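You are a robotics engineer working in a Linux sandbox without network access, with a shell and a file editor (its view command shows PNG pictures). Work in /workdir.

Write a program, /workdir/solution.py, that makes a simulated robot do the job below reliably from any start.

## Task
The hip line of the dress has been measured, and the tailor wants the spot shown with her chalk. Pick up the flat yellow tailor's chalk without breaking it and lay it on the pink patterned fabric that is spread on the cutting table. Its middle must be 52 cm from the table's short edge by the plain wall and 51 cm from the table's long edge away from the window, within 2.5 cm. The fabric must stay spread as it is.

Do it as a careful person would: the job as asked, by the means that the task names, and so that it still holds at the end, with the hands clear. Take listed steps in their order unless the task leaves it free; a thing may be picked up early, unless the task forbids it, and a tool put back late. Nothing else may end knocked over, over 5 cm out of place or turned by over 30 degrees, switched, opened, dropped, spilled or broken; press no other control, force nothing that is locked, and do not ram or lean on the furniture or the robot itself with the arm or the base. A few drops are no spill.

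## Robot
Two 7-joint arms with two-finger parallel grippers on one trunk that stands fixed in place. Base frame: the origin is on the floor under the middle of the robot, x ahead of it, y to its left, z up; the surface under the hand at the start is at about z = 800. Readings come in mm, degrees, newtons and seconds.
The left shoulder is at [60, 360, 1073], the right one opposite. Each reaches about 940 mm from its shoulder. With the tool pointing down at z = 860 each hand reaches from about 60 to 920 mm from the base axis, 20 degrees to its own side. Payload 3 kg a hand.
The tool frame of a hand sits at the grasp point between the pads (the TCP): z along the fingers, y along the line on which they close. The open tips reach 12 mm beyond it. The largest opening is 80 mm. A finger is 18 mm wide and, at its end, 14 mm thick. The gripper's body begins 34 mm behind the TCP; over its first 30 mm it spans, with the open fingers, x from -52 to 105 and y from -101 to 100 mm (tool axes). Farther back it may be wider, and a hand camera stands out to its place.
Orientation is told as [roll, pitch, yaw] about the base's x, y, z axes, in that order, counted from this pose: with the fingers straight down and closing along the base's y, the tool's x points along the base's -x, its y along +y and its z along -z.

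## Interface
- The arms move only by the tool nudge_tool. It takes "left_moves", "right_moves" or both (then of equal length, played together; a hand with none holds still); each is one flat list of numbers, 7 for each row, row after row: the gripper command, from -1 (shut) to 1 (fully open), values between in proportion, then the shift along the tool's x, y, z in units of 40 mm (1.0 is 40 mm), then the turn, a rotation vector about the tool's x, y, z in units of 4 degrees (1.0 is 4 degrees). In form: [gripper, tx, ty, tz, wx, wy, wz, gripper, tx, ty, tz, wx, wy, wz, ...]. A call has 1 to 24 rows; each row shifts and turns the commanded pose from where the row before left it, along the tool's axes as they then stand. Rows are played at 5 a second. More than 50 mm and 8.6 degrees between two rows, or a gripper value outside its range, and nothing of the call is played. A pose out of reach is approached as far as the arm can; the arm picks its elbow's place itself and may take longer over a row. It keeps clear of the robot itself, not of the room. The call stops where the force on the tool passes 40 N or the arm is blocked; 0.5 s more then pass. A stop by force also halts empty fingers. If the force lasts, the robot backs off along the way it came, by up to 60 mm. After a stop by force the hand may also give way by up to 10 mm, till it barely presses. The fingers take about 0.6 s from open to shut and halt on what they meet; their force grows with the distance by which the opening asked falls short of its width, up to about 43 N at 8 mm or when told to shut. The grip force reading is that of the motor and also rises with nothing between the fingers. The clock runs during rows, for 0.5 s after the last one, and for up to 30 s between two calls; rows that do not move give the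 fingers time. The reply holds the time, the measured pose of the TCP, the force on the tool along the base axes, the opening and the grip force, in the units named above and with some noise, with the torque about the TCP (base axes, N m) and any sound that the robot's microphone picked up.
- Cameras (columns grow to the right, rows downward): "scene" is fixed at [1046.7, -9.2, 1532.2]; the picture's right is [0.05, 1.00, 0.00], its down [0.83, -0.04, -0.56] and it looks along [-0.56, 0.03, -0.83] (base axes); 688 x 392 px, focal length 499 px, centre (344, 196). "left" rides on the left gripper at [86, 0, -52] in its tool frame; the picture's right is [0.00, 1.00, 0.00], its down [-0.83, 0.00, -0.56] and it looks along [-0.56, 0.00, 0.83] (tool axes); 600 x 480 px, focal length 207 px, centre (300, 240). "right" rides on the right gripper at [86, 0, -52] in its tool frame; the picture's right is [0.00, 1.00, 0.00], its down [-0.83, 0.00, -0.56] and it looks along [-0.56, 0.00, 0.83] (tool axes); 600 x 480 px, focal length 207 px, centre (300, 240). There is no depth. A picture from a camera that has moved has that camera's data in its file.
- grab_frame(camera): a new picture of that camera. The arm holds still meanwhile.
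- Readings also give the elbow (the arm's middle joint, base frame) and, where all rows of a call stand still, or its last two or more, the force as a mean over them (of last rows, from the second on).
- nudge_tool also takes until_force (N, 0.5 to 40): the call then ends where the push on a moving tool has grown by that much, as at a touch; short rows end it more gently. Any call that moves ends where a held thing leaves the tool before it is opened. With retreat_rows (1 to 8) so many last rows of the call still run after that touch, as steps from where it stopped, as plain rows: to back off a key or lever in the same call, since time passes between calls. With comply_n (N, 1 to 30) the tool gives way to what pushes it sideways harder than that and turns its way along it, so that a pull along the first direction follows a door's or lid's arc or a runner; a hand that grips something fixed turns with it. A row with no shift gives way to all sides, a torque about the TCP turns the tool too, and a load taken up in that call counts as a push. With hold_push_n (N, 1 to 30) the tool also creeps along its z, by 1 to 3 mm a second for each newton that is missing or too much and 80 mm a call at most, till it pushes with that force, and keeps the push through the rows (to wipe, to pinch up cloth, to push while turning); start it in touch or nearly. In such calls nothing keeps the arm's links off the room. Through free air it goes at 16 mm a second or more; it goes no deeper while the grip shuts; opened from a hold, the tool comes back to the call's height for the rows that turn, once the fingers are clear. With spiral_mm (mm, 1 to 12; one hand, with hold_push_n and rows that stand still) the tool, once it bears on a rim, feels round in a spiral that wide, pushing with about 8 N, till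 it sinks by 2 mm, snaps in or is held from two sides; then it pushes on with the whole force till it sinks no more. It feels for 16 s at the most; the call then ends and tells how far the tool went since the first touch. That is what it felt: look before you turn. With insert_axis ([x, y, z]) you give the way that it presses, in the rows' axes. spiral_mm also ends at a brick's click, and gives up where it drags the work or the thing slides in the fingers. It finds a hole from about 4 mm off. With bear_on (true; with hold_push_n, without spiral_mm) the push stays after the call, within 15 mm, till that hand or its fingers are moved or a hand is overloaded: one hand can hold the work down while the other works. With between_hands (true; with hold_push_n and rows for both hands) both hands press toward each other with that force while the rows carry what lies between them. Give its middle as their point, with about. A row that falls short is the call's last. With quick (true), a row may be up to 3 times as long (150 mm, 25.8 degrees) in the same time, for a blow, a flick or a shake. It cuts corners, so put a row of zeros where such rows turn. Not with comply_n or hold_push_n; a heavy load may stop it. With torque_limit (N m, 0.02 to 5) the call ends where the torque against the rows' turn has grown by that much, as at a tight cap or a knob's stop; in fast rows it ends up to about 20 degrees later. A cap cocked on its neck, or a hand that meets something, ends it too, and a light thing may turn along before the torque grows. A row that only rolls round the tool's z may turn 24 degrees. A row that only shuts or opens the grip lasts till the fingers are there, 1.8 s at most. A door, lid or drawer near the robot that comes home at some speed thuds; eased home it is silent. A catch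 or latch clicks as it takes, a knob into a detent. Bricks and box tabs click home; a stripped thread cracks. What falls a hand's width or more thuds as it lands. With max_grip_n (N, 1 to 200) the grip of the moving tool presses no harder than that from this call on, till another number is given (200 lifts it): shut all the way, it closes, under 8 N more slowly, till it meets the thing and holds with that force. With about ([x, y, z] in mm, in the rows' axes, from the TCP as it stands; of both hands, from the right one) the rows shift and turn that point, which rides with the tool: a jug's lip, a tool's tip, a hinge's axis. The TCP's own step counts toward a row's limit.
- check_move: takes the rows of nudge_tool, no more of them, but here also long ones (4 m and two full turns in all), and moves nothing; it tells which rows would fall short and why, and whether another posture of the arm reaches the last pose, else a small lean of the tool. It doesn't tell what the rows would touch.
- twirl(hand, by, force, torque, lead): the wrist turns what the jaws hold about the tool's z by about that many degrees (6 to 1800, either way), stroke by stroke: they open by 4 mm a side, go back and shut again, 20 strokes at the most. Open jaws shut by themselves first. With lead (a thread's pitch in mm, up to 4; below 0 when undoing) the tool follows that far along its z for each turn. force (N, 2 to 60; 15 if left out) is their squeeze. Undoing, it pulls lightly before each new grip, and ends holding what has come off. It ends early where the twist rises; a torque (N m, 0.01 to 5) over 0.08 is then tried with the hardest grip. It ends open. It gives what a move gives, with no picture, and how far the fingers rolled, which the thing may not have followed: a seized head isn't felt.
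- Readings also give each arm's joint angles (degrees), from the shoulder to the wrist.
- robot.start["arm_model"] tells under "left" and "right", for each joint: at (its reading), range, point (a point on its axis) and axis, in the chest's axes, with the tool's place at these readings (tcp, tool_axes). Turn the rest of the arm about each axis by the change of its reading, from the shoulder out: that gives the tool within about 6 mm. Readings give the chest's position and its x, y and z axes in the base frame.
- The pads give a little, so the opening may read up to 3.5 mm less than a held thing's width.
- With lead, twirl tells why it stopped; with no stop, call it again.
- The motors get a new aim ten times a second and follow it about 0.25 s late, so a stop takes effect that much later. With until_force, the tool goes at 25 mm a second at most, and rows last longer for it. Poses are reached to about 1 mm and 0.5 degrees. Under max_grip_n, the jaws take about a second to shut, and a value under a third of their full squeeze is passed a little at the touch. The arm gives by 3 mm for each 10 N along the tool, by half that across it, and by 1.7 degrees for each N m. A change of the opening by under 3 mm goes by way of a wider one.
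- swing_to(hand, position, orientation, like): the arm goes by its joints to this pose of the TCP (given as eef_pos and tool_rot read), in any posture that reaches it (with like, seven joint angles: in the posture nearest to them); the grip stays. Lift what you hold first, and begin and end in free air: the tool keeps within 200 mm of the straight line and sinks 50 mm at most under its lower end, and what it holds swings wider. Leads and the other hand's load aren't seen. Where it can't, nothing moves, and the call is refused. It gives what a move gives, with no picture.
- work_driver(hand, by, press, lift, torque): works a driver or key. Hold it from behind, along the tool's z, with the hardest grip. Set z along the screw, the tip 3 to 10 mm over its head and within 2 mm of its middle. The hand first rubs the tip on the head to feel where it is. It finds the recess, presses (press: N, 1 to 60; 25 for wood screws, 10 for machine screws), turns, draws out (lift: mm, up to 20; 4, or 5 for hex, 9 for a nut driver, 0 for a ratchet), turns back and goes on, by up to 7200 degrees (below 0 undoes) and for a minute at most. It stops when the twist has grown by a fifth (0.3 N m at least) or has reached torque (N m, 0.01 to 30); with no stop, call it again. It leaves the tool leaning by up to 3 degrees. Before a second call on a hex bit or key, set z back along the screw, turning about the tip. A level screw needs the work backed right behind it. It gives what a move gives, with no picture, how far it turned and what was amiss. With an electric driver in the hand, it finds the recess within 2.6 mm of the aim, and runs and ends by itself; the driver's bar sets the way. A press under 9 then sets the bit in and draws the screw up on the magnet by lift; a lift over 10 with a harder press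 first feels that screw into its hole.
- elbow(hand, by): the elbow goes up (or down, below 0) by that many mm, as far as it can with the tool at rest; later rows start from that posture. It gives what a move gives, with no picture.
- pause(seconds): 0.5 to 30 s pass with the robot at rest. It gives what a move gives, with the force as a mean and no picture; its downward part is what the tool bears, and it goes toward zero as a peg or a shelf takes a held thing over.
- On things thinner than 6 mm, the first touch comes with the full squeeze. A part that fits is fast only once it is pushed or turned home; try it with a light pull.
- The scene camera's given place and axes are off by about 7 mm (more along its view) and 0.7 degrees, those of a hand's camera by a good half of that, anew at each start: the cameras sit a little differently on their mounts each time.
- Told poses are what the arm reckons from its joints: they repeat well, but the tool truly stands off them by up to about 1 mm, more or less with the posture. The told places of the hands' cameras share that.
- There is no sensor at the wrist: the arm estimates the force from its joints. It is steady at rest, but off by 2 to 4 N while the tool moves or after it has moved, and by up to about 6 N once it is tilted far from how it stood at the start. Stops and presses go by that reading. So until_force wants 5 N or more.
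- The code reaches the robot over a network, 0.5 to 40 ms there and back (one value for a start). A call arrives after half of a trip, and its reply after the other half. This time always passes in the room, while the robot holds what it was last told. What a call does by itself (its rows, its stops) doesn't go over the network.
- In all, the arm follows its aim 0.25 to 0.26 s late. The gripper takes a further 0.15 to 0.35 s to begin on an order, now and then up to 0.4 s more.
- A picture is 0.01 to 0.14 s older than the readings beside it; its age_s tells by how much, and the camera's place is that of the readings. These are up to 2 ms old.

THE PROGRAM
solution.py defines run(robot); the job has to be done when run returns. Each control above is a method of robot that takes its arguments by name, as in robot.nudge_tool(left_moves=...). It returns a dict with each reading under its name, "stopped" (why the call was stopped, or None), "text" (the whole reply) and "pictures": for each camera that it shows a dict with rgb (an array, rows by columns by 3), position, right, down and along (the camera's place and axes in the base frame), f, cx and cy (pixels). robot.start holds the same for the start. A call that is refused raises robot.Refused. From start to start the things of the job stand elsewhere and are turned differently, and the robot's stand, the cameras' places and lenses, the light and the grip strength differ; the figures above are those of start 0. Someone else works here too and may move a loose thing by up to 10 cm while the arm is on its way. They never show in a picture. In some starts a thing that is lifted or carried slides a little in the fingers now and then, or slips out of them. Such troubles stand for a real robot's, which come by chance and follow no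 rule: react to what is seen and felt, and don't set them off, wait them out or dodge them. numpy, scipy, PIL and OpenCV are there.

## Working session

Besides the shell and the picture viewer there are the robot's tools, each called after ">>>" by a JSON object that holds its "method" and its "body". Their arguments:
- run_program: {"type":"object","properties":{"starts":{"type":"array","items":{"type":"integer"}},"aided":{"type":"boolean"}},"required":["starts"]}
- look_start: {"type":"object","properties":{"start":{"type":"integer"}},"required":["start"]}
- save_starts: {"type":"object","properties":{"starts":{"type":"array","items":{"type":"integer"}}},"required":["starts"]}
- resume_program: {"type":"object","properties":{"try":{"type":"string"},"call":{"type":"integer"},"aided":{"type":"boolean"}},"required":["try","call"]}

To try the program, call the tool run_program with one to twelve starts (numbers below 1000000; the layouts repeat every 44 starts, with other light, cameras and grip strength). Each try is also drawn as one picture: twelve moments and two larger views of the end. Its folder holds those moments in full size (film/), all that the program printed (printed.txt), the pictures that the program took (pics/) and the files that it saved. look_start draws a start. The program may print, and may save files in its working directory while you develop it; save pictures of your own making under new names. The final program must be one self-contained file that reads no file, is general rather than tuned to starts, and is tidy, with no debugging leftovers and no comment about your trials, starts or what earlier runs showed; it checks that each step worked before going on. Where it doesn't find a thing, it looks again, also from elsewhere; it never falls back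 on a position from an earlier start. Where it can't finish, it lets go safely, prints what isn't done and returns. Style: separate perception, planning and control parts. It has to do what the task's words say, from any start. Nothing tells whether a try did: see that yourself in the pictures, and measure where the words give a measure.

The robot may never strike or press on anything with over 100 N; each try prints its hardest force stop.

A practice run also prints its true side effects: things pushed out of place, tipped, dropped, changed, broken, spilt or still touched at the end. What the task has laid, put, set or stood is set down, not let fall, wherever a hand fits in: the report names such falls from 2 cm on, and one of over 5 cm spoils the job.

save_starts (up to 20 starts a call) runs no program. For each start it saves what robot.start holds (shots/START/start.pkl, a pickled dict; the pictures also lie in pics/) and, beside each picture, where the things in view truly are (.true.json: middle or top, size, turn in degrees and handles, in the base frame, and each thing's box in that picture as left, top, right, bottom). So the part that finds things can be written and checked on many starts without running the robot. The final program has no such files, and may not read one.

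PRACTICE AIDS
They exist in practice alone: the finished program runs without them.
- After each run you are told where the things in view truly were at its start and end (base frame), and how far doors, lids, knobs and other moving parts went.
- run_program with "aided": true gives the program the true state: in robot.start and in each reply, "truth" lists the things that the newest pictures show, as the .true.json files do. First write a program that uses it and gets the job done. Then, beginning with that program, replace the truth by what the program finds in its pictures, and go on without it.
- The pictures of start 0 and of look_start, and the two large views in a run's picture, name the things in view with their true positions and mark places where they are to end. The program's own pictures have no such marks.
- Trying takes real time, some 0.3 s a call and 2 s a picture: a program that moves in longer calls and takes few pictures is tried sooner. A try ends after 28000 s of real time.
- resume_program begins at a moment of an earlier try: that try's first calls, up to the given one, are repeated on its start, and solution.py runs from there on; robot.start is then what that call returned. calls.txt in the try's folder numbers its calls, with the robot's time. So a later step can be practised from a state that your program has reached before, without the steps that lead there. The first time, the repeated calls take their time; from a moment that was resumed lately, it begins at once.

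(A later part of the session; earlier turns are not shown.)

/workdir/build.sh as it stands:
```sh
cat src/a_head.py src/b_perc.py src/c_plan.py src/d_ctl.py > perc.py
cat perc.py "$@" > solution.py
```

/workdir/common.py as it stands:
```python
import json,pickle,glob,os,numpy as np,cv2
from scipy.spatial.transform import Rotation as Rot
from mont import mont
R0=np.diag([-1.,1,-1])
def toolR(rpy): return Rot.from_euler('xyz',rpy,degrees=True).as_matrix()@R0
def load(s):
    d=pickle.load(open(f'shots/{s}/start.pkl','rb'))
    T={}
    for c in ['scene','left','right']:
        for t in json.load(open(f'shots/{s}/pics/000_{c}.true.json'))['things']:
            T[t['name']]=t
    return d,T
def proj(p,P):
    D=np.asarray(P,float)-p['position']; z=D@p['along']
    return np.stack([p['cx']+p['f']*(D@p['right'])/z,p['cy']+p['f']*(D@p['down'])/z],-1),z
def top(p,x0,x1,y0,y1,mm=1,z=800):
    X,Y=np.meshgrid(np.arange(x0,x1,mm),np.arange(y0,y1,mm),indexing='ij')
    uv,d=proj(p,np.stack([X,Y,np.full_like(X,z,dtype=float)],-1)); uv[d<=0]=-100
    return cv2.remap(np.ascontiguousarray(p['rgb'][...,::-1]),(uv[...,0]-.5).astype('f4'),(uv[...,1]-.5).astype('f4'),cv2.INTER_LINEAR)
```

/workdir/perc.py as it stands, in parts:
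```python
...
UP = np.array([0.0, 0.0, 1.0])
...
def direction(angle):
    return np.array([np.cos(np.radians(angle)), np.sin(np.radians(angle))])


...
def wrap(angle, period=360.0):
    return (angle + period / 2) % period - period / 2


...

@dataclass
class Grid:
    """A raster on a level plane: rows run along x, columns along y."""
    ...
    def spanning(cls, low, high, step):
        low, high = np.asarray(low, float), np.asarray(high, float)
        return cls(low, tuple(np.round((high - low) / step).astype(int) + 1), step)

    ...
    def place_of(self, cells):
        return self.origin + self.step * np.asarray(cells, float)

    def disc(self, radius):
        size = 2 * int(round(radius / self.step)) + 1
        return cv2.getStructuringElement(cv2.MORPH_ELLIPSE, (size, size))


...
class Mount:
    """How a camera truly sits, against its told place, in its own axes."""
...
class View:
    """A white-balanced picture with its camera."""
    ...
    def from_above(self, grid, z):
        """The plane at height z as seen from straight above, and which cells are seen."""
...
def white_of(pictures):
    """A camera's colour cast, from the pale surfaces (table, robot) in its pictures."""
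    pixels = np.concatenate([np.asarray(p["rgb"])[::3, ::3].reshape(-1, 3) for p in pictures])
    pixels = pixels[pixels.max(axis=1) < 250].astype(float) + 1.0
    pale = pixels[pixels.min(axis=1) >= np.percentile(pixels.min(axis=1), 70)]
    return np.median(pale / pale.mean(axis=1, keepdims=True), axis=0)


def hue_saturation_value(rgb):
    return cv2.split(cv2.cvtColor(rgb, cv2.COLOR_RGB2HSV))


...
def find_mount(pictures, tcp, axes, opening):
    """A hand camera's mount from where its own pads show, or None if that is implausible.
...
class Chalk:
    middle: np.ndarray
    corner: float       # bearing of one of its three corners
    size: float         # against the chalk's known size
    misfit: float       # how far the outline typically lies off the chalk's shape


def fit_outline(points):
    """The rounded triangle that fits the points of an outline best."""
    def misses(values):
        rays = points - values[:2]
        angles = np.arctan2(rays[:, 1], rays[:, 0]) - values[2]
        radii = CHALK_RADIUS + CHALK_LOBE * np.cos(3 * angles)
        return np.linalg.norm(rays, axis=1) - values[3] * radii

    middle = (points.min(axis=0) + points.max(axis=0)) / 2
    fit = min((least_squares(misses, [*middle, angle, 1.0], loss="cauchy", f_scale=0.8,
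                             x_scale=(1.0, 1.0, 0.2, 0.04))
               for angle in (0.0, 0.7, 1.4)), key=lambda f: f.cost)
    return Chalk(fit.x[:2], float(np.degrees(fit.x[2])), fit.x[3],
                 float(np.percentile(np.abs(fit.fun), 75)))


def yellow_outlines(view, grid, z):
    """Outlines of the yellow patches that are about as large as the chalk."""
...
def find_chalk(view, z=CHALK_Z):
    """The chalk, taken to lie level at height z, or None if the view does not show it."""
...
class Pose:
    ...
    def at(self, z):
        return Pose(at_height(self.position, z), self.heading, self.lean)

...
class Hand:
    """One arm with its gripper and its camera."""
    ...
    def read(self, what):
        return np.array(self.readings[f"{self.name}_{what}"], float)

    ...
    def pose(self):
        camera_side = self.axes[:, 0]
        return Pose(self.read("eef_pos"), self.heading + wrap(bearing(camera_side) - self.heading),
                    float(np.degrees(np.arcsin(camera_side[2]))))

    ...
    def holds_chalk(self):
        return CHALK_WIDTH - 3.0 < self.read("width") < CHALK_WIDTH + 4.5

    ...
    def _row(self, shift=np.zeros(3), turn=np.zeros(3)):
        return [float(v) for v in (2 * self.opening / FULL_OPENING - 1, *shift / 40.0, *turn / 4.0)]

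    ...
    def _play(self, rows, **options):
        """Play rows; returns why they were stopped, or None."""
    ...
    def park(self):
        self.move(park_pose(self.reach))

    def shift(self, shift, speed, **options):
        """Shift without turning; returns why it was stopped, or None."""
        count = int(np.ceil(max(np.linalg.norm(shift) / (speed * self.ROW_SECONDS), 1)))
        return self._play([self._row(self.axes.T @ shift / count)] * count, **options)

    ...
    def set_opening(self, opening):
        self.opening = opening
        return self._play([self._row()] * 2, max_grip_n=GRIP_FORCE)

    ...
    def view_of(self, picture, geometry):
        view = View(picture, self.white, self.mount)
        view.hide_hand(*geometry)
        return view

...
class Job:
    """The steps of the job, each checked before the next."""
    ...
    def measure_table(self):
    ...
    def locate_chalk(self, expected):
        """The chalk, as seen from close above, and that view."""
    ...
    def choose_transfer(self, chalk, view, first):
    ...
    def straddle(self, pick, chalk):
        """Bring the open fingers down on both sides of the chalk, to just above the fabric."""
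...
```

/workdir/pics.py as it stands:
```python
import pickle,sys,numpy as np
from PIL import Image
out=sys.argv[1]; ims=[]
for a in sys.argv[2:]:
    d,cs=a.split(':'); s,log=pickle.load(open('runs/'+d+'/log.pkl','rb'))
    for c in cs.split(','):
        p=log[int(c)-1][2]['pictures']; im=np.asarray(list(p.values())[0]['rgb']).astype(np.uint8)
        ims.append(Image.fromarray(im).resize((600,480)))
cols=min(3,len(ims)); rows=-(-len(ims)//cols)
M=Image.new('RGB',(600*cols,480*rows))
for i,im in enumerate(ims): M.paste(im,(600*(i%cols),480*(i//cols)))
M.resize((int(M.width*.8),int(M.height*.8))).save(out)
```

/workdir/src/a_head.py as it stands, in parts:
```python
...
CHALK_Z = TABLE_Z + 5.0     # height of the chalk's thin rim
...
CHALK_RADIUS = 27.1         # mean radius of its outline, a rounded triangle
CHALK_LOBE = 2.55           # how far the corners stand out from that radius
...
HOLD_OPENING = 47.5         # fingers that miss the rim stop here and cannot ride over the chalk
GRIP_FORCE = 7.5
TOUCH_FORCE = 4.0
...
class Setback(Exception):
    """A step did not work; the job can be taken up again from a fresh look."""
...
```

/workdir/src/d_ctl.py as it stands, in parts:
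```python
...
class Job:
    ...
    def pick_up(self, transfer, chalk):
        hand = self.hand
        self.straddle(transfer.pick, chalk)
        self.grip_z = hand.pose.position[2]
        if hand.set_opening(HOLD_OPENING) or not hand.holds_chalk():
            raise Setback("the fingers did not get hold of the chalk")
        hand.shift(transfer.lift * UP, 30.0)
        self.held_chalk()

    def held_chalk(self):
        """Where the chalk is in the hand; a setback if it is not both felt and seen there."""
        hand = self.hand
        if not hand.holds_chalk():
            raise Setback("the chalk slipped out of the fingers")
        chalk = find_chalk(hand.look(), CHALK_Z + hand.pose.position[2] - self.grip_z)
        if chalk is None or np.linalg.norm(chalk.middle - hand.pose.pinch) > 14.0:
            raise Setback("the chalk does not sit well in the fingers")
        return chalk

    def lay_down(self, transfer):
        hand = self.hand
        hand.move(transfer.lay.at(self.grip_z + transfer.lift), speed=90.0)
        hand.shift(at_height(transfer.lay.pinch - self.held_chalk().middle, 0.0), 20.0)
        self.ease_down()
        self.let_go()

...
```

```bash
cd /workdir && cut -c1-190 runs/008_start8/trace.txt | sed -n '24,52p'; echo; cut -c1-190 runs/008_start4/trace.txt | sed -n '24,30p;43,52p;65,72p'; python3 pics.py v1.png 008_start8:24,43,46 008_start4:43,65,68
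```

```text
24 36.4 r 14 4.0 [882.4, -323.2, 816.0] [-0.1, 19.9, 118.6] F [2.1, -0.4, 0.8] w 66.0 0.0 el -297.0 row 7  changed by as muc 
25 37.1 r 1  [882.5, -323.4, 816.8] [-0.1, 19.9, 118.6] F [0.7, 0.2, 1.4] w 66.0 0.0 el -296.8  
26 grab_frame taken ([886.0, -322.0, 805.0], 82.0, 0) 802.0
27 39.4 r 2  [882.5, -323.3, 816.9] [-0.1, 19.9, 118.6] F [0.4, 0.3, 0.2] w 52.8 6.0 el -296.8  
28 41.1 r 6  [882.2, -322.8, 848.3] [-0.1, 19.9, 118.6] F [1.2, -1.1, -1.3] w 52.8 5.5 el -293.7  
29 grab_frame taken ([886.0, -322.0, 837.0], 82.0, 0) 802.0
30 42.3 r 23  [877.3, -299.1, 849.0] [-0.4, 20.0, 124.2] F [0.9, 0.5, 0.8] w 47.3 0.1 el -280.1 row 3 (right hand): the held thing left the tool; the comma 
31 43.6 r 2  [877.3, -301.3, 848.8] [-0.3, 20.1, 124.0] F [0.5, 1.2, 1.2] w 66.3 0.1 el -280.9  
32 45.2 r 5  [877.7, -300.4, 905.8] [-0.3, 20.0, 124.0] F [1.4, -0.4, 0.8] w 66.3 0.2 el -281.1  
33 47.7 r 10  [796.8, -304.7, 925.2] [0.3, 24.9, -175.6] F [1.4, 0.2, -0.4] w 66.3 0.0 el -333.9  
34 grab_frame taken ([882.0, -314.0, 805.0], 93.0, 0) 802.0
35 check_move every row is in reach ([882.0, -314.0, 805.0], 93.0, 0) 802.0
36 50.6 r 10  [881.9, -317.4, 878.9] [0.0, 15.7, 122.5] F [0.9, 1.6, 0.3] w 66.3 0.1 el -302.1  
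37 grab_frame taken ([882.0, -314.0, 805.0], 93.0, 0) 802.0
38 51.6 r 1  [880.5, -318.0, 879.2] [0.0, 15.7, 122.6] F [1.7, -1.3, 0.7] w 66.3 0.0 el -301.0  
39 55.6 r 17 7.0 [880.6, -317.3, 831.7] [0.0, 15.7, 122.6] F [0.4, -0.3, 0.8] w 66.3 0.1 el -303.0  
40 grab_frame taken ([882.0, -314.0, 805.0], 93.0, 0) 802.0
41 56.5 r 1  [880.7, -320.2, 831.3] [0.0, 15.7, 122.7] F [0.0, 0.4, 0.7] w 66.3 0.1 el -304.0  
42 58.0 r 5 7.0 [880.5, -319.8, 820.4] [-0.1, 15.7, 122.6] F [0.2, 0.3, -0.2] w 66.3 0.0 el -305.1  
43 60.7 r 23 4.0 [881.1, -320.2, 815.8] [0.0, 15.7, 122.6] F [2.1, 1.4, 1.5] w 66.3 0.1 el -306.9 row 11  changed by as mu 
44 62.7 r 14 4.0 [881.2, -320.2, 815.8] [0.0, 15.7, 122.6] F [0.9, -0.7, 0.9] w 66.3 0.0 el -306.9 row 7  changed by as muc 
45 63.4 r 1  [881.2, -320.2, 815.9] [0.0, 15.7, 122.6] F [0.6, 0.5, 1.1] w 66.3 0.0 el -306.9  
46 grab_frame taken ([882.0, -314.0, 805.0], 93.0, 0) 802.0
47 65.7 r 2  [880.9, -320.6, 816.0] [0.0, 15.7, 122.7] F [1.0, -0.1, -1.1] w 52.3 8.7 el -306.8  
48 67.4 r 6  [880.6, -321.0, 847.5] [0.0, 15.7, 122.6] F [-1.0, -0.4, 1.6] w 52.3 8.7 el -303.8  
49 grab_frame taken ([881.0, -315.0, 837.0], 93.0, 0) 802.0
50 69.5 r 7 7.0 [880.9, -320.1, 822.2] [0.0, 15.7, 122.6] F [2.2, 1.4, 2.3] w 52.3 8.9 el -306.0  
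51 71.6 r 8 4.0 [880.8, -320.0, 816.6] [0.0, 15.7, 122.6] F [2.2, 0.8, 2.2] w 52.3 8.8 el -307.0  
52 72.8 r 2  [880.8, -320.0, 816.7] [0.0, 15.7, 122.6] F [2.1, -0.5, 1.4] w 66.3 0.0 el -307.0  

24 grab_frame taken ([805.0, -42.0, 805.0], -29.0, 0) 802.0
25 35.1 r 2  [801.5, -38.8, 814.7] [-0.1, 4.9, -178.0] F [0.0, -0.4, -1.3] w 52.4 4.7 el -222.9  
26 36.8 r 6  [802.1, -39.2, 846.7] [-0.1, 4.9, -178.0] F [0.6, -0.5, -1.4] w 52.4 4.8 el -224.2  
27 grab_frame taken ([805.0, -43.0, 837.0], -29.0, 0) 802.0
28 38.2 r 8  [780.8, -8.8, 847.1] [0.2, 5.1, -168.1] F [-0.1, 0.1, -1.5] w 48.8 0.0 el -214.9 row 4 (right hand): the held thing left the tool; the comma 
29 39.5 r 2  [780.7, -9.9, 846.3] [0.3, 5.0, -168.2] F [0.0, -0.3, -1.6] w 65.8 0.0 el -216.0  
30 41.0 r 5  [780.8, -10.1, 906.1] [0.3, 5.1, -168.1] F [-1.0, 0.3, -0.4] w 65.8 0.1 el -220.1  
43 58.1 r 1  [789.0, -15.7, 814.7] [0.2, 5.1, -172.7] F [0.2, 0.4, -0.6] w 65.8 0.0 el -217.1  
44 grab_frame taken ([790.0, -19.0, 805.0], -23.0, 0) 802.0
45 60.3 r 2  [789.0, -15.5, 814.8] [0.1, 5.1, -172.7] F [0.0, 0.1, -1.1] w 52.4 5.5 el -217.1  
46 61.9 r 6  [788.9, -15.6, 834.4] [0.1, 5.2, -172.7] F [0.5, 0.2, -0.4] w 47.9 0.1 el -218.1 row 6 (right hand): the held thing left the tool; the comma 
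47 63.2 r 2  [788.9, -15.5, 834.6] [0.1, 5.2, -172.7] F [0.4, 0.2, -1.1] w 65.9 0.0 el -218.1  
48 64.9 r 6  [789.5, -15.5, 904.6] [0.1, 5.2, -172.7] F [0.5, 0.9, -1.4] w 65.9 0.2 el -221.9  
49 66.5 r 5  [715.0, -50.3, 925.9] [0.1, 25.0, -154.5] F [0.1, 1.1, -0.3] w 65.9 0.0 el -265.8  
50 grab_frame taken ([790.0, -21.0, 805.0], -22.0, 0) 802.0
51 check_move every row is in reach ([790.0, -21.0, 805.0], -22.0, 0) 802.0
52 68.4 r 5  [788.9, -19.2, 878.9] [-0.1, 4.8, -172.9] F [-0.1, -1.2, -1.5] w 65.9 0.1 el -222.1  
65 grab_frame taken ([791.0, -21.0, 837.0], -22.0, 0) 802.0
66 88.1 r 7 7.0 [789.6, -16.8, 820.7] [-0.1, 4.9, -172.9] F [1.1, -0.5, -1.0] w 52.2 8.8 el -220.0  
67 90.2 r 8 4.0 [789.7, -16.5, 815.5] [-0.1, 4.9, -172.8] F [0.9, -0.9, -0.8] w 52.2 8.1 el -220.0  
68 91.5 r 2  [789.7, -16.4, 815.5] [-0.1, 4.9, -172.9] F [0.5, -0.8, -0.5] w 66.2 0.0 el -220.0  
69 93.5 r 7  [790.0, -16.8, 904.5] [-0.1, 4.9, -172.8] F [0.6, 1.2, -1.0] w 66.2 0.0 el -225.1  
70 95.0 r 5  [716.6, -51.0, 924.6] [0.1, 25.0, -154.7] F [1.5, 0.7, -1.7] w 66.2 0.0 el -267.1  
71 grab_frame taken ([791.0, -20.0, 805.0], -22.0, 0) 802.0
72 check_move every row is in reach ([791.0, -20.0, 805.0], -22.0, 0) 802.0Traceback (most recent call last):
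  File "/workdir/pics.py", line 7, in <module>
    p=log[int(c)-1][2]['pictures']; im=np.asarray(list(p.values())[0]['rgb']).astype(np.uint8)
                                                  ~~~~~~~~~~~~~~~~^^^
IndexError: list index out of range
```

```bash
cd /workdir && python3 pics.py v1.png 008_start8:26,29,49 008_start4:27,44,65
```

```text
(no output)
```

View /workdir/v1.png

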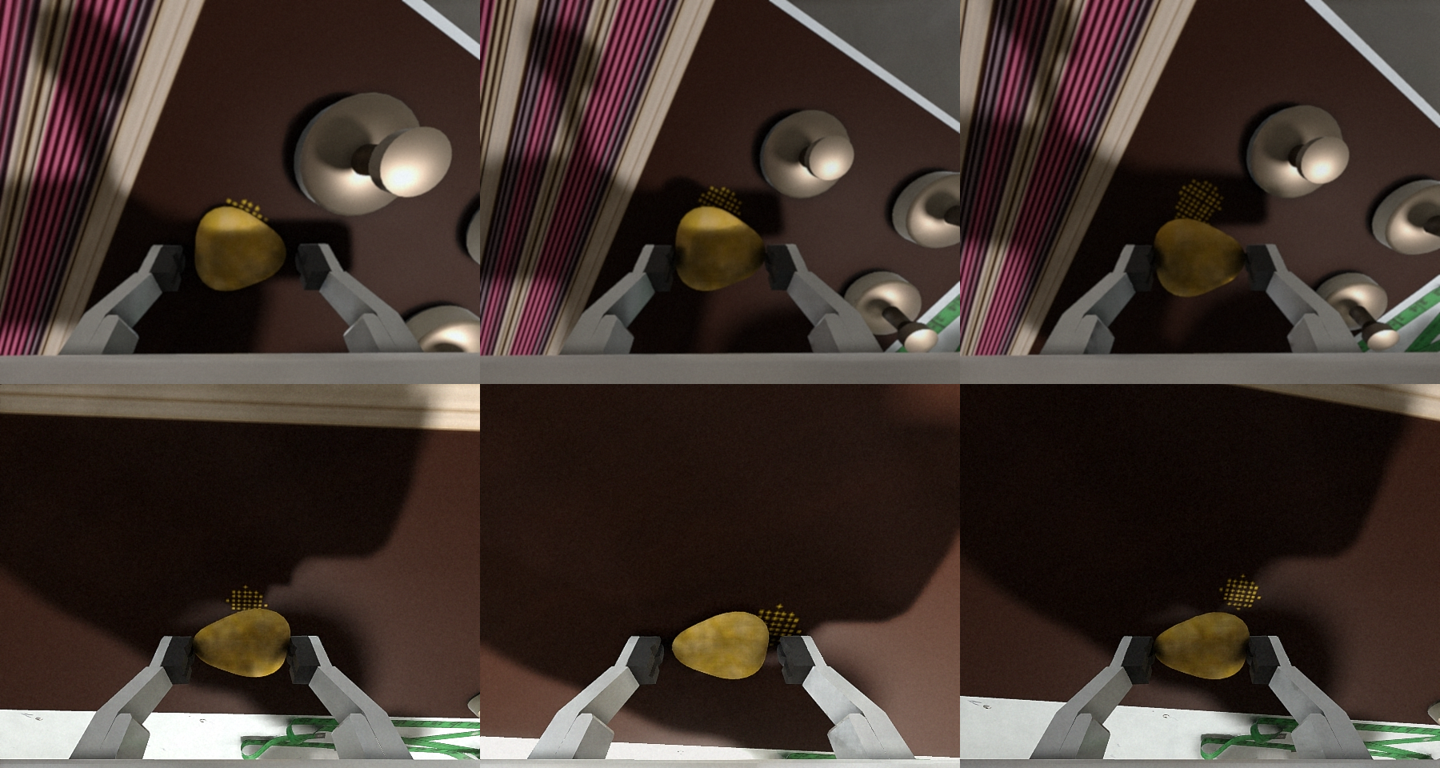

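```bash
cd /workdir && cat > replay.py <<'E'
import pickle,numpy as np
from perc import *
class FakeRobot:
    def __init__(s,st): s.start=st
def views(d):
    """yield (call, hand, view, truth chalk) for each hand picture after the survey"""
    st,log=pickle.load(open(d+'/log.pkl','rb'))
    H={n:Hand(FakeRobot(st),n) for n in('left','right')}; shots={'left':[],'right':[]}
    for i,(n,k,r) in enumerate(log):
        if n=='nudge_tool':
            h=H['left' if 'left_moves' in k else 'right']; h.readings=r; h.heading=h.pose.heading
        if n=='grab_frame' and k['camera']!='scene':
            h=H[k['camera']]; p=r['pictures'][h.name]
            if h.mount is None:
                shots[h.name].append(p)
                if len(shots[h.name])%4==0: h.white,h.mount=white_of(shots[h.name]),find_mount(shots[h.name],*h.geometry)
                continue
            T={t['name']:t for t in r.get('truth',[])}
            yield i+1,h,h.view_of(p,h.geometry),T.get('yellow tailor chalk')
if __name__=='__main__':
    import sys
    for d in sys.argv[1:]:
        out=[]
        for c,h,v,t in views(d):
            z=t['centre'][2]; ch=find_chalk(v,z); tm=np.array(t['centre'][:2])-2.9*direction(t['yaw'])
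            out.append(f"{c}:None" if ch is None else f"{c}:{np.linalg.norm(ch.middle-tm):.1f}/{wrap(ch.corner-t['yaw'],120):.0f}/{ch.size:.2f}/{ch.misfit:.1f}")
        print(d,' '.join(out))
E
python3 replay.py runs/008_start{4,7,8,16,18} runs/007_start{2,3}
cat > x_force.py <<'E'

def EXTRA(robot):
    job=Job(robot); job.hands['left'].park(); views=job.measure_table()
    place=next(c.middle for c in (find_chalk(v) for v in views) if c)
    chalk,view=job.locate_chalk(place); tr=job.choose_transfer(chalk,view,False); job.straddle(tr.pick,chalk)
    h=job.hand; h.opening=43.0
    for f in (7.5,10,13,16,20,24,28,33,38,45):
        h._play([h._row()]*5,max_grip_n=f)
        r=robot.grab_frame(camera='right'); t=[t for t in r['truth'] if 'chalk' in t['name']]
        print(f,h.read('width'),h.read('grip_force'),h.readings.get('sound'),[(x['name'],x['centre']) for x in t])
        if not h.holds_chalk(): break
    h.set_opening(66); h.shift(80*UP,60)
E
sh build.sh src/z_debug.py x_force.py
```

```text
runs/008_start4 11:1.0/1/0.99/0.2 15:0.9/-0/1.00/0.2 18:0.7/1/1.01/0.4 24:1.7/0/1.02/0.7 27:1.5/1/1.03/1.0 32:0.8/0/0.99/0.3 35:0.6/-1/1.00/0.5 38:1.2/-1/1.02/0.7 44:1.2/-1/1.02/0.9 50:0.4/-1/0.99/0.2 53:0.2/-2/1.00/0.4 56:0.5/-2/1.02/0.6 62:0.8/-1/1.02/0.9 65:None 71:0.9/-0/0.99/0.2 74:0.8/-2/0.99/0.3 77:1.6/-3/1.02/0.6 83:2.1/-1/1.03/0.9 86:1.4/-1/1.03/0.5 88:1.5/0/1.03/0.4 95:0.7/1/0.99/0.2
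runs/008_start7 11:1.6/1/0.99/0.6 15:1.3/-1/0.97/0.8 18:1.1/-1/0.97/0.8 24:0.9/-1/0.97/0.7 27:1.1/-2/0.95/0.3 29:0.7/-1/1.01/0.4 36:0.5/-1/0.99/0.2
runs/008_start8 12:0.7/-0/1.01/0.2 17:1.1/-1/1.02/0.3 20:0.6/-0/1.00/0.4 26:0.9/0/0.99/0.7 29:1.3/-0/0.99/0.8 34:1.1/-0/1.01/0.5 37:0.5/-1/1.03/0.4 40:0.4/0/0.99/0.4 46:0.3/0/0.99/0.6 49:None 55:1.9/-0/1.01/0.5 58:0.9/-1/1.02/0.3 61:0.7/-0/1.00/0.5 67:0.6/0/0.99/0.6 70:None 76:1.3/-1/1.01/0.5 79:0.8/-1/1.03/0.4 82:0.5/-0/1.00/0.4 88:None 91:1.4/0/1.01/0.5 94:0.9/-0/1.03/0.4 97:0.4/-1/1.00/0.4 103:0.4/0/0.99/0.5 106:None 112:2.0/-1/1.01/0.5 115:1.0/-1/1.04/0.6 118:1.0/-0/1.00/0.4 124:0.5/-0/1.00/0.5 127:None 132:1.5/-1/1.02/0.5 135:1.6/-1/1.02/0.4 138:0.7/-1/1.00/0.5 144:0.3/0/0.99/0.6 147:None 153:1.7/-0/1.01/0.5 156:0.9/1/1.03/0.3 159:0.5/-0/1.00/0.4 165:0.3/0/1.00/0.6 168:None 174:1.1/-1/1.01/0.5 177:0.6/-1/1.03/0.5 180:0.7/-1/1.00/0.4 186:0.6/-0/0.99/0.6 189:None 195:1.2/-1/1.02/0.5 198:0.8/-1/1.03/0.5 201:0.8/-1/1.00/0.3 207:0.7/-0/1.00/0.6 210:None 216:1.0/-1/1.01/0.5 219:0.6/-1/1.03/0.4 222:0.6/-1/1.00/0.4 228:0.0/-0/0.99/0.5 231:None 237:1.1/-0/1.01/0.5 240:0.5/-0/1.02/0.4 243:0.5/0/1.00/0.4 249:0.1/0/0.99/0.6 252:None 258:0.5/-1/1.01/0.4
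runs/008_start16 11:1.1/0/0.98/0.5 15:1.0/-0/0.99/0.5 18:0.8/-1/0.99/0.5 24:1.1/-1/0.99/0.8 27:0.5/0/0.98/0.5 29:1.0/-1/0.98/0.4 36:0.5/2/1.00/0.5 48:0.2/2/0.98/0.4 52:0.5/1/0.98/0.4 55:0.5/3/0.99/0.4 61:0.7/2/0.98/0.4 64:1.2/0/0.97/0.6 66:0.9/0/0.98/0.8 73:1.0/1/0.98/0.4
runs/008_start18 11:0.7/-0/1.00/0.5 15:0.4/-1/0.99/0.6 18:0.3/-1/1.00/0.7 24:0.3/1/1.00/0.8 27:0.6/-1/0.99/0.6 29:0.5/-1/0.99/0.5 36:1.2/-0/0.99/0.4
runs/007_start2 11:0.7/-0/1.00/0.4 15:0.7/-1/1.01/0.4 18:0.6/-0/1.00/0.3 24:0.8/-1/0.99/0.4 27:0.4/0/1.00/0.5 29:1.1/-1/1.00/0.3 36:1.1/-0/1.00/0.2
runs/007_start3 11:1.4/3/1.01/0.6 15:1.2/0/0.99/0.5 18:0.9/1/0.99/0.7 24:1.2/2/0.98/0.7 27:0.7/-1/0.97/0.6 29:1.0/0/0.98/0.6 36:0.5/2/1.01/0.7
```

>>> {"method": "run_program", "body": {"starts": [1,12], "aided": true}}

```text
start 1: the program ran to its end; ended at 54 s after 46 calls; force stops 0; side effects: none; picture: runs/009_start1/film.png
truly, at the start (base frame, mm): yellow tailor chalk middle [733.0, -159.0, 805.0], turned -107.0 degrees; cutting table top [835.0, 218.0, 800.0], turned -90.0 degrees; green tape measure middle [556.0, -260.0, 802.0], its own corners [[517.0, -197.0, 800.0], [571.0, -169.0, 800.0], [553.0, -173.0, 800.0], [499.0, -204.0, 800.0]], 97% lying open; pattern weight middle [680.0, -330.0, 821.0], turned -90.0 degrees; pattern weight middle [700.0, -415.0, 820.0], turned -90.0 degrees; pattern weight middle [810.0, -400.0, 820.0], turned -90.0 degrees
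truly, at the end (base frame, mm): yellow tailor chalk middle [733.0, -159.0, 805.0], turned -107.0 degrees; cutting table top [835.0, 218.0, 800.0], turned -90.0 degrees; pattern weight middle [680.0, -330.0, 821.0], turned -90.0 degrees; green tape measure middle [556.0, -260.0, 802.0], its own corners [[517.0, -197.0, 800.0], [571.0, -169.0, 800.0], [553.0, -173.0, 800.0], [499.0, -204.0, 800.0]], 97% lying open; pattern weight middle [810.0, -400.0, 820.0], turned -90.0 degrees; pattern weight middle [700.0, -415.0, 820.0], turned -90.0 degrees; pink wax print fabric middle [909.0, 90.0, 801.0], its own corners [[1187.0, -466.0, 800.0], [1187.0, 647.0, 800.0], [1185.0, 647.0, 801.0], [1185.0, -466.0, 801.0]], 50% lying open; curved ruler middle [777.0, 776.0, 801.0], turned -97.0 degrees
The spot is at x = 738, y = 50 mm.
7.5 52.5 4.8 None [('yellow tailor chalk', [733.0, -159.0, 805.0])]
10 52.2 9.4 None [('yellow tailor chalk', [733.0, -159.0, 805.0])]
13 52.2 12.9 None [('yellow tailor chalk', [733.0, -159.0, 805.0])]
16 52.2 17.4 None [('yellow tailor chalk', [733.0, -159.0, 805.0])]
20 51.8 19.9 None [('yellow tailor chalk', [733.0, -159.0, 805.0])]
24 51.8 20.4 None [('yellow tailor chalk', [733.0, -159.0, 805.0])]
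28 51.8 26.9 None [('yellow tailor chalk', [733.0, -159.0, 805.0])]
33 51.8 33.4 None [('yellow tailor chalk', [733.0, -159.0, 805.0])]
38 51.8 33.4 None [('yellow tailor chalk', [733.0, -159.0, 805.0])]
45 51.8 33.4 None [('yellow tailor chalk', [733.0, -159.0, 805.0])]
DBG min elbow y -353.0  grip [4.8, 9.4, 12.9, 17.4, 19.9, 20.4, 26.9, 33.4, 33.4, 33.4]

start 12: the program ran to its end; ended at 54 s after 46 calls; force stops 0; side effects: none; picture: runs/009_start12/film.png
truly, at the start (base frame, mm): yellow tailor chalk middle [739.0, -137.0, 805.0], turned 69.0 degrees; cutting table top [835.0, 168.0, 800.0], turned -90.0 degrees; green tape measure middle [556.0, -310.0, 802.0], its own corners [[517.0, -247.0, 800.0], [571.0, -218.0, 800.0], [553.0, -223.0, 800.0], [499.0, -253.0, 800.0]], 97% lying open; pattern weight middle [680.0, -380.0, 821.0], turned -90.0 degrees; pattern weight middle [700.0, -465.0, 820.0], turned -90.0 degrees; pattern weight middle [810.0, -450.0, 820.0], turned -90.0 degrees; pink wax print fabric middle [909.0, 41.0, 801.0], its own corners [[1187.0, -516.0, 800.0], [1187.0, 597.0, 800.0], [1185.0, 597.0, 801.0], [1185.0, -516.0, 801.0]], 50% lying open
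truly, at the end (base frame, mm): yellow tailor chalk middle [739.0, -137.0, 805.0], turned 69.0 degrees; cutting table top [835.0, 168.0, 800.0], turned -90.0 degrees; pink wax print fabric middle [909.0, 40.0, 801.0], its own corners [[1187.0, -516.0, 800.0], [1187.0, 597.0, 800.0], [1185.0, 597.0, 801.0], [1185.0, -516.0, 801.0]], 50% lying open; pattern weight middle [680.0, -380.0, 821.0], turned -90.0 degrees; green tape measure middle [556.0, -310.0, 802.0], its own corners [[517.0, -247.0, 800.0], [571.0, -218.0, 800.0], [553.0, -223.0, 800.0], [499.0, -253.0, 800.0]], 97% lying open; pattern weight middle [810.0, -450.0, 820.0], turned -90.0 degrees; pattern weight middle [700.0, -465.0, 820.0], turned -90.0 degrees; curved ruler middle [777.0, 726.0, 801.0], turned -97.0 degrees
The spot is at x = 741, y = -2 mm.
7.5 52.2 8.7 None [('yellow tailor chalk', [739.0, -137.0, 805.0])]
10 52.2 9.3 None [('yellow tailor chalk', [739.0, -137.0, 805.0])]
13 52.1 12.2 None [('yellow tailor chalk', [739.0, -137.0, 805.0])]
16 52.0 16.6 None [('yellow tailor chalk', [739.0, -137.0, 805.0])]
20 51.8 20.1 None [('yellow tailor chalk', [739.0, -137.0, 805.0])]
24 51.8 24.6 None [('yellow tailor chalk', [739.0, -137.0, 805.0])]
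28 51.8 24.6 None [('yellow tailor chalk', [739.0, -137.0, 805.0])]
33 51.8 25.3 None [('yellow tailor chalk', [739.0, -137.0, 805.0])]
38 51.6 40.2 None [('yellow tailor chalk', [739.0, -137.0, 805.0])]
45 51.6 40.9 None [('yellow tailor chalk', [739.0, -137.0, 805.0])]
DBG min elbow y -353.0  grip [8.7, 9.3, 12.2, 16.6, 20.1, 24.6, 24.6, 25.3, 40.2, 40.9]
```

```bash
cd /workdir && cat > t4.py <<'E'
from replay import *
ims=[]
for d,cs in (('runs/008_start8',(49,88)),('runs/008_start4',(65,))):
    for c,h,v,t in views(d):
        if c in cs:
            m=np.array(t['centre'][:2]); z=t['centre'][2]
            for g in (Grid.spanning((200, -650), (1150, 600), 2.0),Grid.spanning(m-55,m+55,.5)):
                print(c,g.step,[fit_outline(p) for p in yellow_outlines(v,g,z)])
            rgb,seen=v.from_above(g,z); hue,sat,val=hue_saturation_value(cv2.GaussianBlur(rgb,(0,0),.7))
            y=seen&(hue>29)&(hue<62)&(val>.1)&(sat>.56-.16*val)
            print(v.white,[np.percentile(a[70:150,70:150],[1,50,99]).round(2) for a in (hue,sat,val)])
            ims.append(np.hstack([np.clip(rgb*2,0,1)]+[np.dstack([a]*3) for a in (y*1.,seen*1.,np.clip(hue/80,0,1),sat)]))
cv2.imwrite('v1.png',(np.vstack(ims)[...,::-1]*255).astype('u1'))
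E
python3 t4.py
```

```text
49 2.0 [Chalk(middle=array([ 882.00259683, -317.7438172 ]), corner=-29.017721894575587, size=np.float64(0.9980521924653679), misfit=6.847408255083436)]
49 0.5 [Chalk(middle=array([ 881.72081769, -317.66242516]), corner=-28.11584035696468, size=np.float64(0.9961431198701067), misfit=0.675623688443558)]
[0.97723292 1.0052356  1.01727862] [array([18.  , 37.79, 40.38]), array([0.54, 0.78, 0.89]), array([0.05, 0.23, 0.33])]
88 2.0 [Chalk(middle=array([ 882.3272326 , -316.82605813]), corner=94.72912843446115, size=np.float64(0.9782472671884561), misfit=3.9976840785127052)]
88 0.5 [Chalk(middle=array([ 881.95907343, -317.02222708]), corner=92.57403172001585, size=np.float64(0.9924799098727074), misfit=0.48946475708605064)]
[0.97723292 1.0052356  1.01727862] [array([16.58, 37.88, 39.95]), array([0.64, 0.76, 0.88]), array([0.03, 0.3 , 0.39])]
65 2.0 []
65 0.5 [Chalk(middle=array([786.8574263 , -19.53097104]), corner=97.08270370558606, size=np.float64(1.022516751946664), misfit=0.44556858851366066)]
[0.99537037 1.01369863 0.99087591] [array([17.51, 39.31, 43.12]), array([0.55, 0.72, 0.84]), array([0.07, 0.31, 0.45])]
```

View /workdir/v1.png

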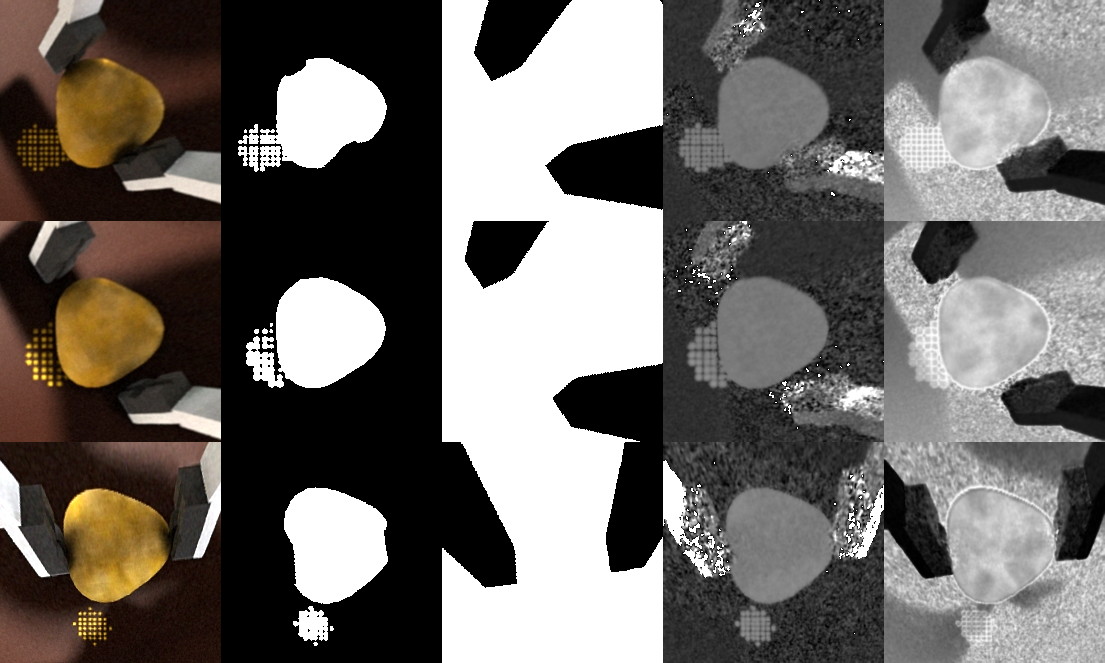

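```bash
cd /workdir && python3 - <<'E'
s=open('src/b_perc.py').read()
a=s.index('def fit_outline(points):'); b=s.index('@dataclass\nclass Edge')
s=s[:a]+'''def fit_outline(points, near):
    """The rounded triangle near a place that fits an outline best, stray parts aside."""
    def misses(values):
        rays = points - values[:2]
        angles = np.arctan2(rays[:, 1], rays[:, 0]) - values[2]
        radii = CHALK_RADIUS + CHALK_LOBE * np.cos(3 * angles)
        return np.linalg.norm(rays, axis=1) - values[3] * radii

    fit = min((least_squares(misses, [*near, angle, 1.0], loss="cauchy", f_scale=0.8,
                             x_scale=(1.0, 1.0, 0.2, 0.04))
               for angle in (0.0, 0.7, 1.4)), key=lambda f: f.cost)
    rays = points - fit.x[:2]
    sectors = (np.degrees(np.arctan2(rays[:, 1], rays[:, 0])) // 10).astype(int)
    closest = np.full(36, CHALK_RADIUS)
    np.minimum.at(closest, sectors, np.abs(fit.fun))
    return Chalk(fit.x[:2], float(np.degrees(fit.x[2])), fit.x[3], float(np.mean(closest < 2.0)))


def yellow_patches(view, grid, z):
    """Which cells belong to solid yellow patches, and which cells are seen at all."""
    rgb, seen = view.from_above(grid, z)
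    hue, saturation, value = hue_saturation_value(cv2.GaussianBlur(rgb, (0, 0), 0.7))
    yellow = seen & (hue > 29) & (hue < 62) & (value > 0.07) & (saturation > 0.56 - 0.16 * value)
    yellow = ndimage.binary_fill_holes(yellow).astype(np.uint8)
    return cv2.morphologyEx(yellow, cv2.MORPH_OPEN, grid.disc(6.0)) > 0, seen


def yellow_places(view, z):
    """Rough places of the yellow patches that are about as large as the chalk."""
    grid = Grid.spanning((200, -650), (1150, 600), 2.0)
    yellow, _ = yellow_patches(view, grid, z)
    depth = ndimage.distance_transform_edt(yellow)
    labels, count = ndimage.label(yellow)
    shares = np.bincount(labels.ravel()) * grid.step ** 2 / (np.pi * CHALK_RADIUS ** 2)
    return [grid.place_of(ndimage.maximum_position(depth, labels, label))
            for label in range(1, count + 1) if 0.45 < shares[label] < 2.2]


def find_chalk(view, z=CHALK_Z):
    """The chalk, taken to lie level at height z, or None if the view does not show it."""
    fits = []
    for place in yellow_places(view, z):
        grid = Grid.spanning(place - 45, place + 45, 0.5)
        yellow, seen = yellow_patches(view, grid, z)
        in_the_open = ndimage.binary_erosion(seen, iterations=3)
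        outline = np.argwhere(yellow & ~ndimage.binary_erosion(yellow) & in_the_open)
        if len(outline) * grid.step > 2 * CHALK_RADIUS:
            fits.append(fit_outline(grid.place_of(outline), place))
    fits = [fit for fit in fits if 0.72 < fit.size < 1.3 and fit.support > 0.45]
    return max(fits, key=lambda fit: fit.support - 2 * abs(fit.size - 1), default=None)


'''+s[b:]
s=s.replace("    misfit: float       # how far the outline typically lies off the chalk's shape","    support: float      # the share of its rim along which the outline has the chalk's shape")
open('src/b_perc.py','w').write(s)
E
sed -i 's/^GRIP_FORCE = 7.5/GRIP_FORCE = 15.0/' src/a_head.py; sed -i 's/ch.misfit:.1f/ch.support:.2f/' replay.py; sh build.sh src/z_debug.py
python3 replay.py runs/008_start{4,7,8,16,18} runs/007_start{2,3} | cut -c1-700
cat > t5.py <<'E'
from perc import *
from common import load
import time
for s in range(20):
    d,T=load(s); t=T['yellow tailor chalk']; o=[]
    for c in ('scene','right','left'):
        p=d['pictures'][c]; t0=time.time(); v=View(p,white_of([p]),Mount()); ch=find_chalk(v)
        o.append(f"{c} n={len(yellow_places(v,805))} "+('None' if ch is None else f"{np.linalg.norm(ch.middle-t['centre'][:2]):.0f}/{ch.size:.2f}/{ch.support:.2f}"))
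    print(s,o,round(time.time()-t0,2))
E
python3 t5.py
```

```text
runs/008_start4 11:1.1/1/1.00/1.00 15:0.9/-1/1.00/1.00 18:0.6/1/1.01/1.00 24:1.7/1/1.02/1.00 27:1.4/0/1.03/0.69 32:0.8/0/0.99/0.94 35:0.7/-1/1.00/0.89 38:1.2/-1/1.02/0.89 44:1.2/-1/1.02/0.94 50:0.4/-1/1.00/0.97 53:0.3/-2/1.00/0.92 56:0.5/-2/1.02/0.92 62:0.8/-1/1.02/0.94 65:1.4/-1/1.03/0.72 71:1.0/-1/0.99/1.00 74:0.8/-2/1.00/0.92 77:1.6/-3/1.02/0.92 83:2.0/-2/1.03/0.94 86:1.4/-1/1.03/0.72 88:1.5/0/1.03/0.72 95:0.7/1/0.99/1.00
runs/008_start7 11:1.7/1/0.99/1.00 15:1.4/-1/0.97/1.00 18:1.2/-1/0.97/1.00 24:0.9/-1/0.97/1.00 27:1.2/-2/0.95/0.69 29:0.8/-1/1.02/0.64 36:0.5/-1/1.00/1.00
runs/008_start8 12:0.8/0/1.02/1.00 17:1.0/-2/1.03/1.00 20:0.6/-0/1.00/0.92 26:0.9/0/1.00/0.92 29:1.3/0/1.00/0.72 34:1.1/0/1.02/0.86 37:0.5/-0/1.03/0.89 40:0.5/-0/1.00/1.00 46:0.3/0/1.00/1.00 49:0.8/-1/1.00/0.67 55:2.0/0/1.02/0.86 58:0.8/-1/1.03/0.89 61:0.7/1/1.01/0.89 67:0.6/0/1.00/1.00 70:0.3/-1/1.00/0.67 76:1.3/-1/1.02/0.86 79:0.7/-0/1.03/0.89 82:0.4/0/1.01/0.89 88:0.2/-0/1.00/1.00 91:1.5/-0/1.02/0.86 94:0.7/-0/1.03/0.83 97:0.4/-0/1.00/1.00 103:0.3/0/1.00/1.00 106:0.4/-3/1.01/0.72 112:2.0/-1/1.02/0.86 115:1.0/-1/1.04/0.86 118:1.0/-0/1.01/1.00 124:0.5/-0/1.00/1.00 127:0.1/-2/1.00/0.72 132:1.5/-0/1.03/0.86 135:1.7/-1/1.02/0.86 138:0.6/-0/1.01/1.00 144:0.3/0/1.00/1.00 147:0.7/-2/1.00/0.69 153
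runs/008_start16 11:1.1/1/0.98/1.00 15:1.0/-0/0.98/1.00 18:0.8/-1/0.99/1.00 24:1.1/-1/0.99/1.00 27:0.5/0/0.99/0.69 29:1.0/-1/0.98/0.78 36:0.4/2/1.00/1.00 48:0.2/2/0.99/1.00 52:0.4/2/0.98/1.00 55:0.4/4/0.99/1.00 61:0.6/3/0.99/1.00 64:1.1/0/0.97/0.75 66:1.0/1/0.98/0.78 73:1.0/1/0.98/1.00
runs/008_start18 11:0.7/-1/1.00/1.00 15:0.4/-2/0.99/1.00 18:0.4/-1/1.00/1.00 24:0.4/0/1.00/1.00 27:0.6/-0/0.99/0.72 29:0.5/-2/0.99/0.75 36:1.2/-0/0.99/1.00
runs/007_start2 11:0.7/-1/1.01/1.00 15:0.7/-1/1.01/1.00 18:0.6/-1/1.00/1.00 24:0.8/-1/1.00/1.00 27:0.3/0/1.01/0.78 29:1.2/-0/1.00/0.75 36:1.2/-0/1.00/1.00
runs/007_start3 11:1.5/3/1.01/1.00 15:1.3/0/0.99/1.00 18:1.2/1/0.99/1.00 24:1.4/1/0.99/1.00 27:0.7/-0/0.97/0.72 29:1.0/0/0.98/0.75 36:0.5/1/1.01/1.00
0 ['scene n=1 8/1.03/1.00', 'right n=1 8/1.13/0.58', 'left n=1 None'] 0.17
1 ['scene n=1 3/1.01/0.97', 'right n=1 5/0.99/1.00', 'left n=1 4/1.02/0.97'] 0.16
2 ['scene n=1 20/0.97/1.00', 'right n=0 None', 'left n=1 9/1.13/0.81'] 0.16
3 ['scene n=1 6/1.02/1.00', 'right n=1 6/1.00/0.92', 'left n=1 6/1.03/1.00'] 0.11
4 ['scene n=1 5/1.07/1.00', 'right n=1 12/1.12/1.00', 'left n=1 14/1.05/0.58'] 0.14
5 ['scene n=1 8/1.00/1.00', 'right n=1 3/1.09/0.89', 'left n=1 5/1.08/1.00'] 0.11
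6 ['scene n=1 16/1.03/1.00', 'right n=1 9/0.99/0.89', 'left n=1 22/0.97/0.94'] 0.11
7 ['scene n=1 15/1.04/0.81', 'right n=1 8/1.07/0.89', 'left n=1 5/1.00/0.83'] 0.11
8 ['scene n=1 20/1.03/1.00', 'right n=1 None', 'left n=1 9/1.26/0.67'] 0.13
9 ['scene n=1 20/1.01/1.00', 'right n=1 3/0.99/1.00', 'left n=1 19/1.08/0.89'] 0.14
10 ['scene n=1 14/0.99/0.97', 'right n=1 10/0.96/0.97', 'left n=1 6/1.02/0.92'] 0.11
11 ['scene n=1 11/1.03/1.00', 'right n=1 7/0.98/0.72', 'left n=1 10/1.07/0.94'] 0.11
12 ['scene n=1 40/1.06/1.00', 'right n=1 6/0.97/1.00', 'left n=1 3/1.03/0.97'] 0.11
13 ['scene n=1 7/1.00/1.00', 'right n=0 None', 'left n=1 20/1.03/0.72'] 0.15
14 ['scene n=1 9/1.01/1.00', 'right n=1 8/1.09/1.00', 'left n=1 5/1.10/0.89'] 0.15
15 ['scene n=1 9/1.07/1.00', 'right n=1 6/1.03/1.00', 'left n=1 6/1.07/0.92'] 0.16
16 ['scene n=1 13/0.96/1.00', 'right n=1 4/1.01/0.94', 'left n=1 10/0.99/1.00'] 0.1
17 ['scene n=1 16/1.01/1.00', 'right n=1 7/0.97/1.00', 'left n=1 6/0.99/1.00'] 0.11
18 ['scene n=1 29/1.06/1.00', 'right n=1 4/1.00/0.89', 'left n=1 7/0.96/0.92'] 0.11
19 ['scene n=1 30/1.13/0.92', 'right n=1 5/0.97/1.00', 'left n=1 2/1.13/0.83'] 0.11
```

```bash
cd /workdir && python3 - <<'E'
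def sub(f,a,b):
    s=open(f).read(); assert s.count(a)==1,(f,a,s.count(a)); open(f,'w').write(s.replace(a,b))
C='src/d_ctl.py'
sub(C,'''        """Where the chalk is in the hand; a setback if it is not both felt and seen there."""''','''        """The middle of the chalk in the hand; a setback if it is lost or sits badly."""''')
sub(C,'''        if chalk is None or np.linalg.norm(chalk.middle - hand.pose.pinch) > 14.0:
            raise Setback("the chalk does not sit well in the fingers")
        return chalk
''','''        middle = chalk.middle if chalk else hand.pose.pinch
        if np.linalg.norm(middle - hand.pose.pinch) > 14.0:
            raise Setback("the chalk does not sit well in the fingers")
        return middle
''')
sub(C,'self.held_chalk().middle','self.held_chalk()')
E
sh build.sh src/z_debug.py
```

```text
(no output)
```

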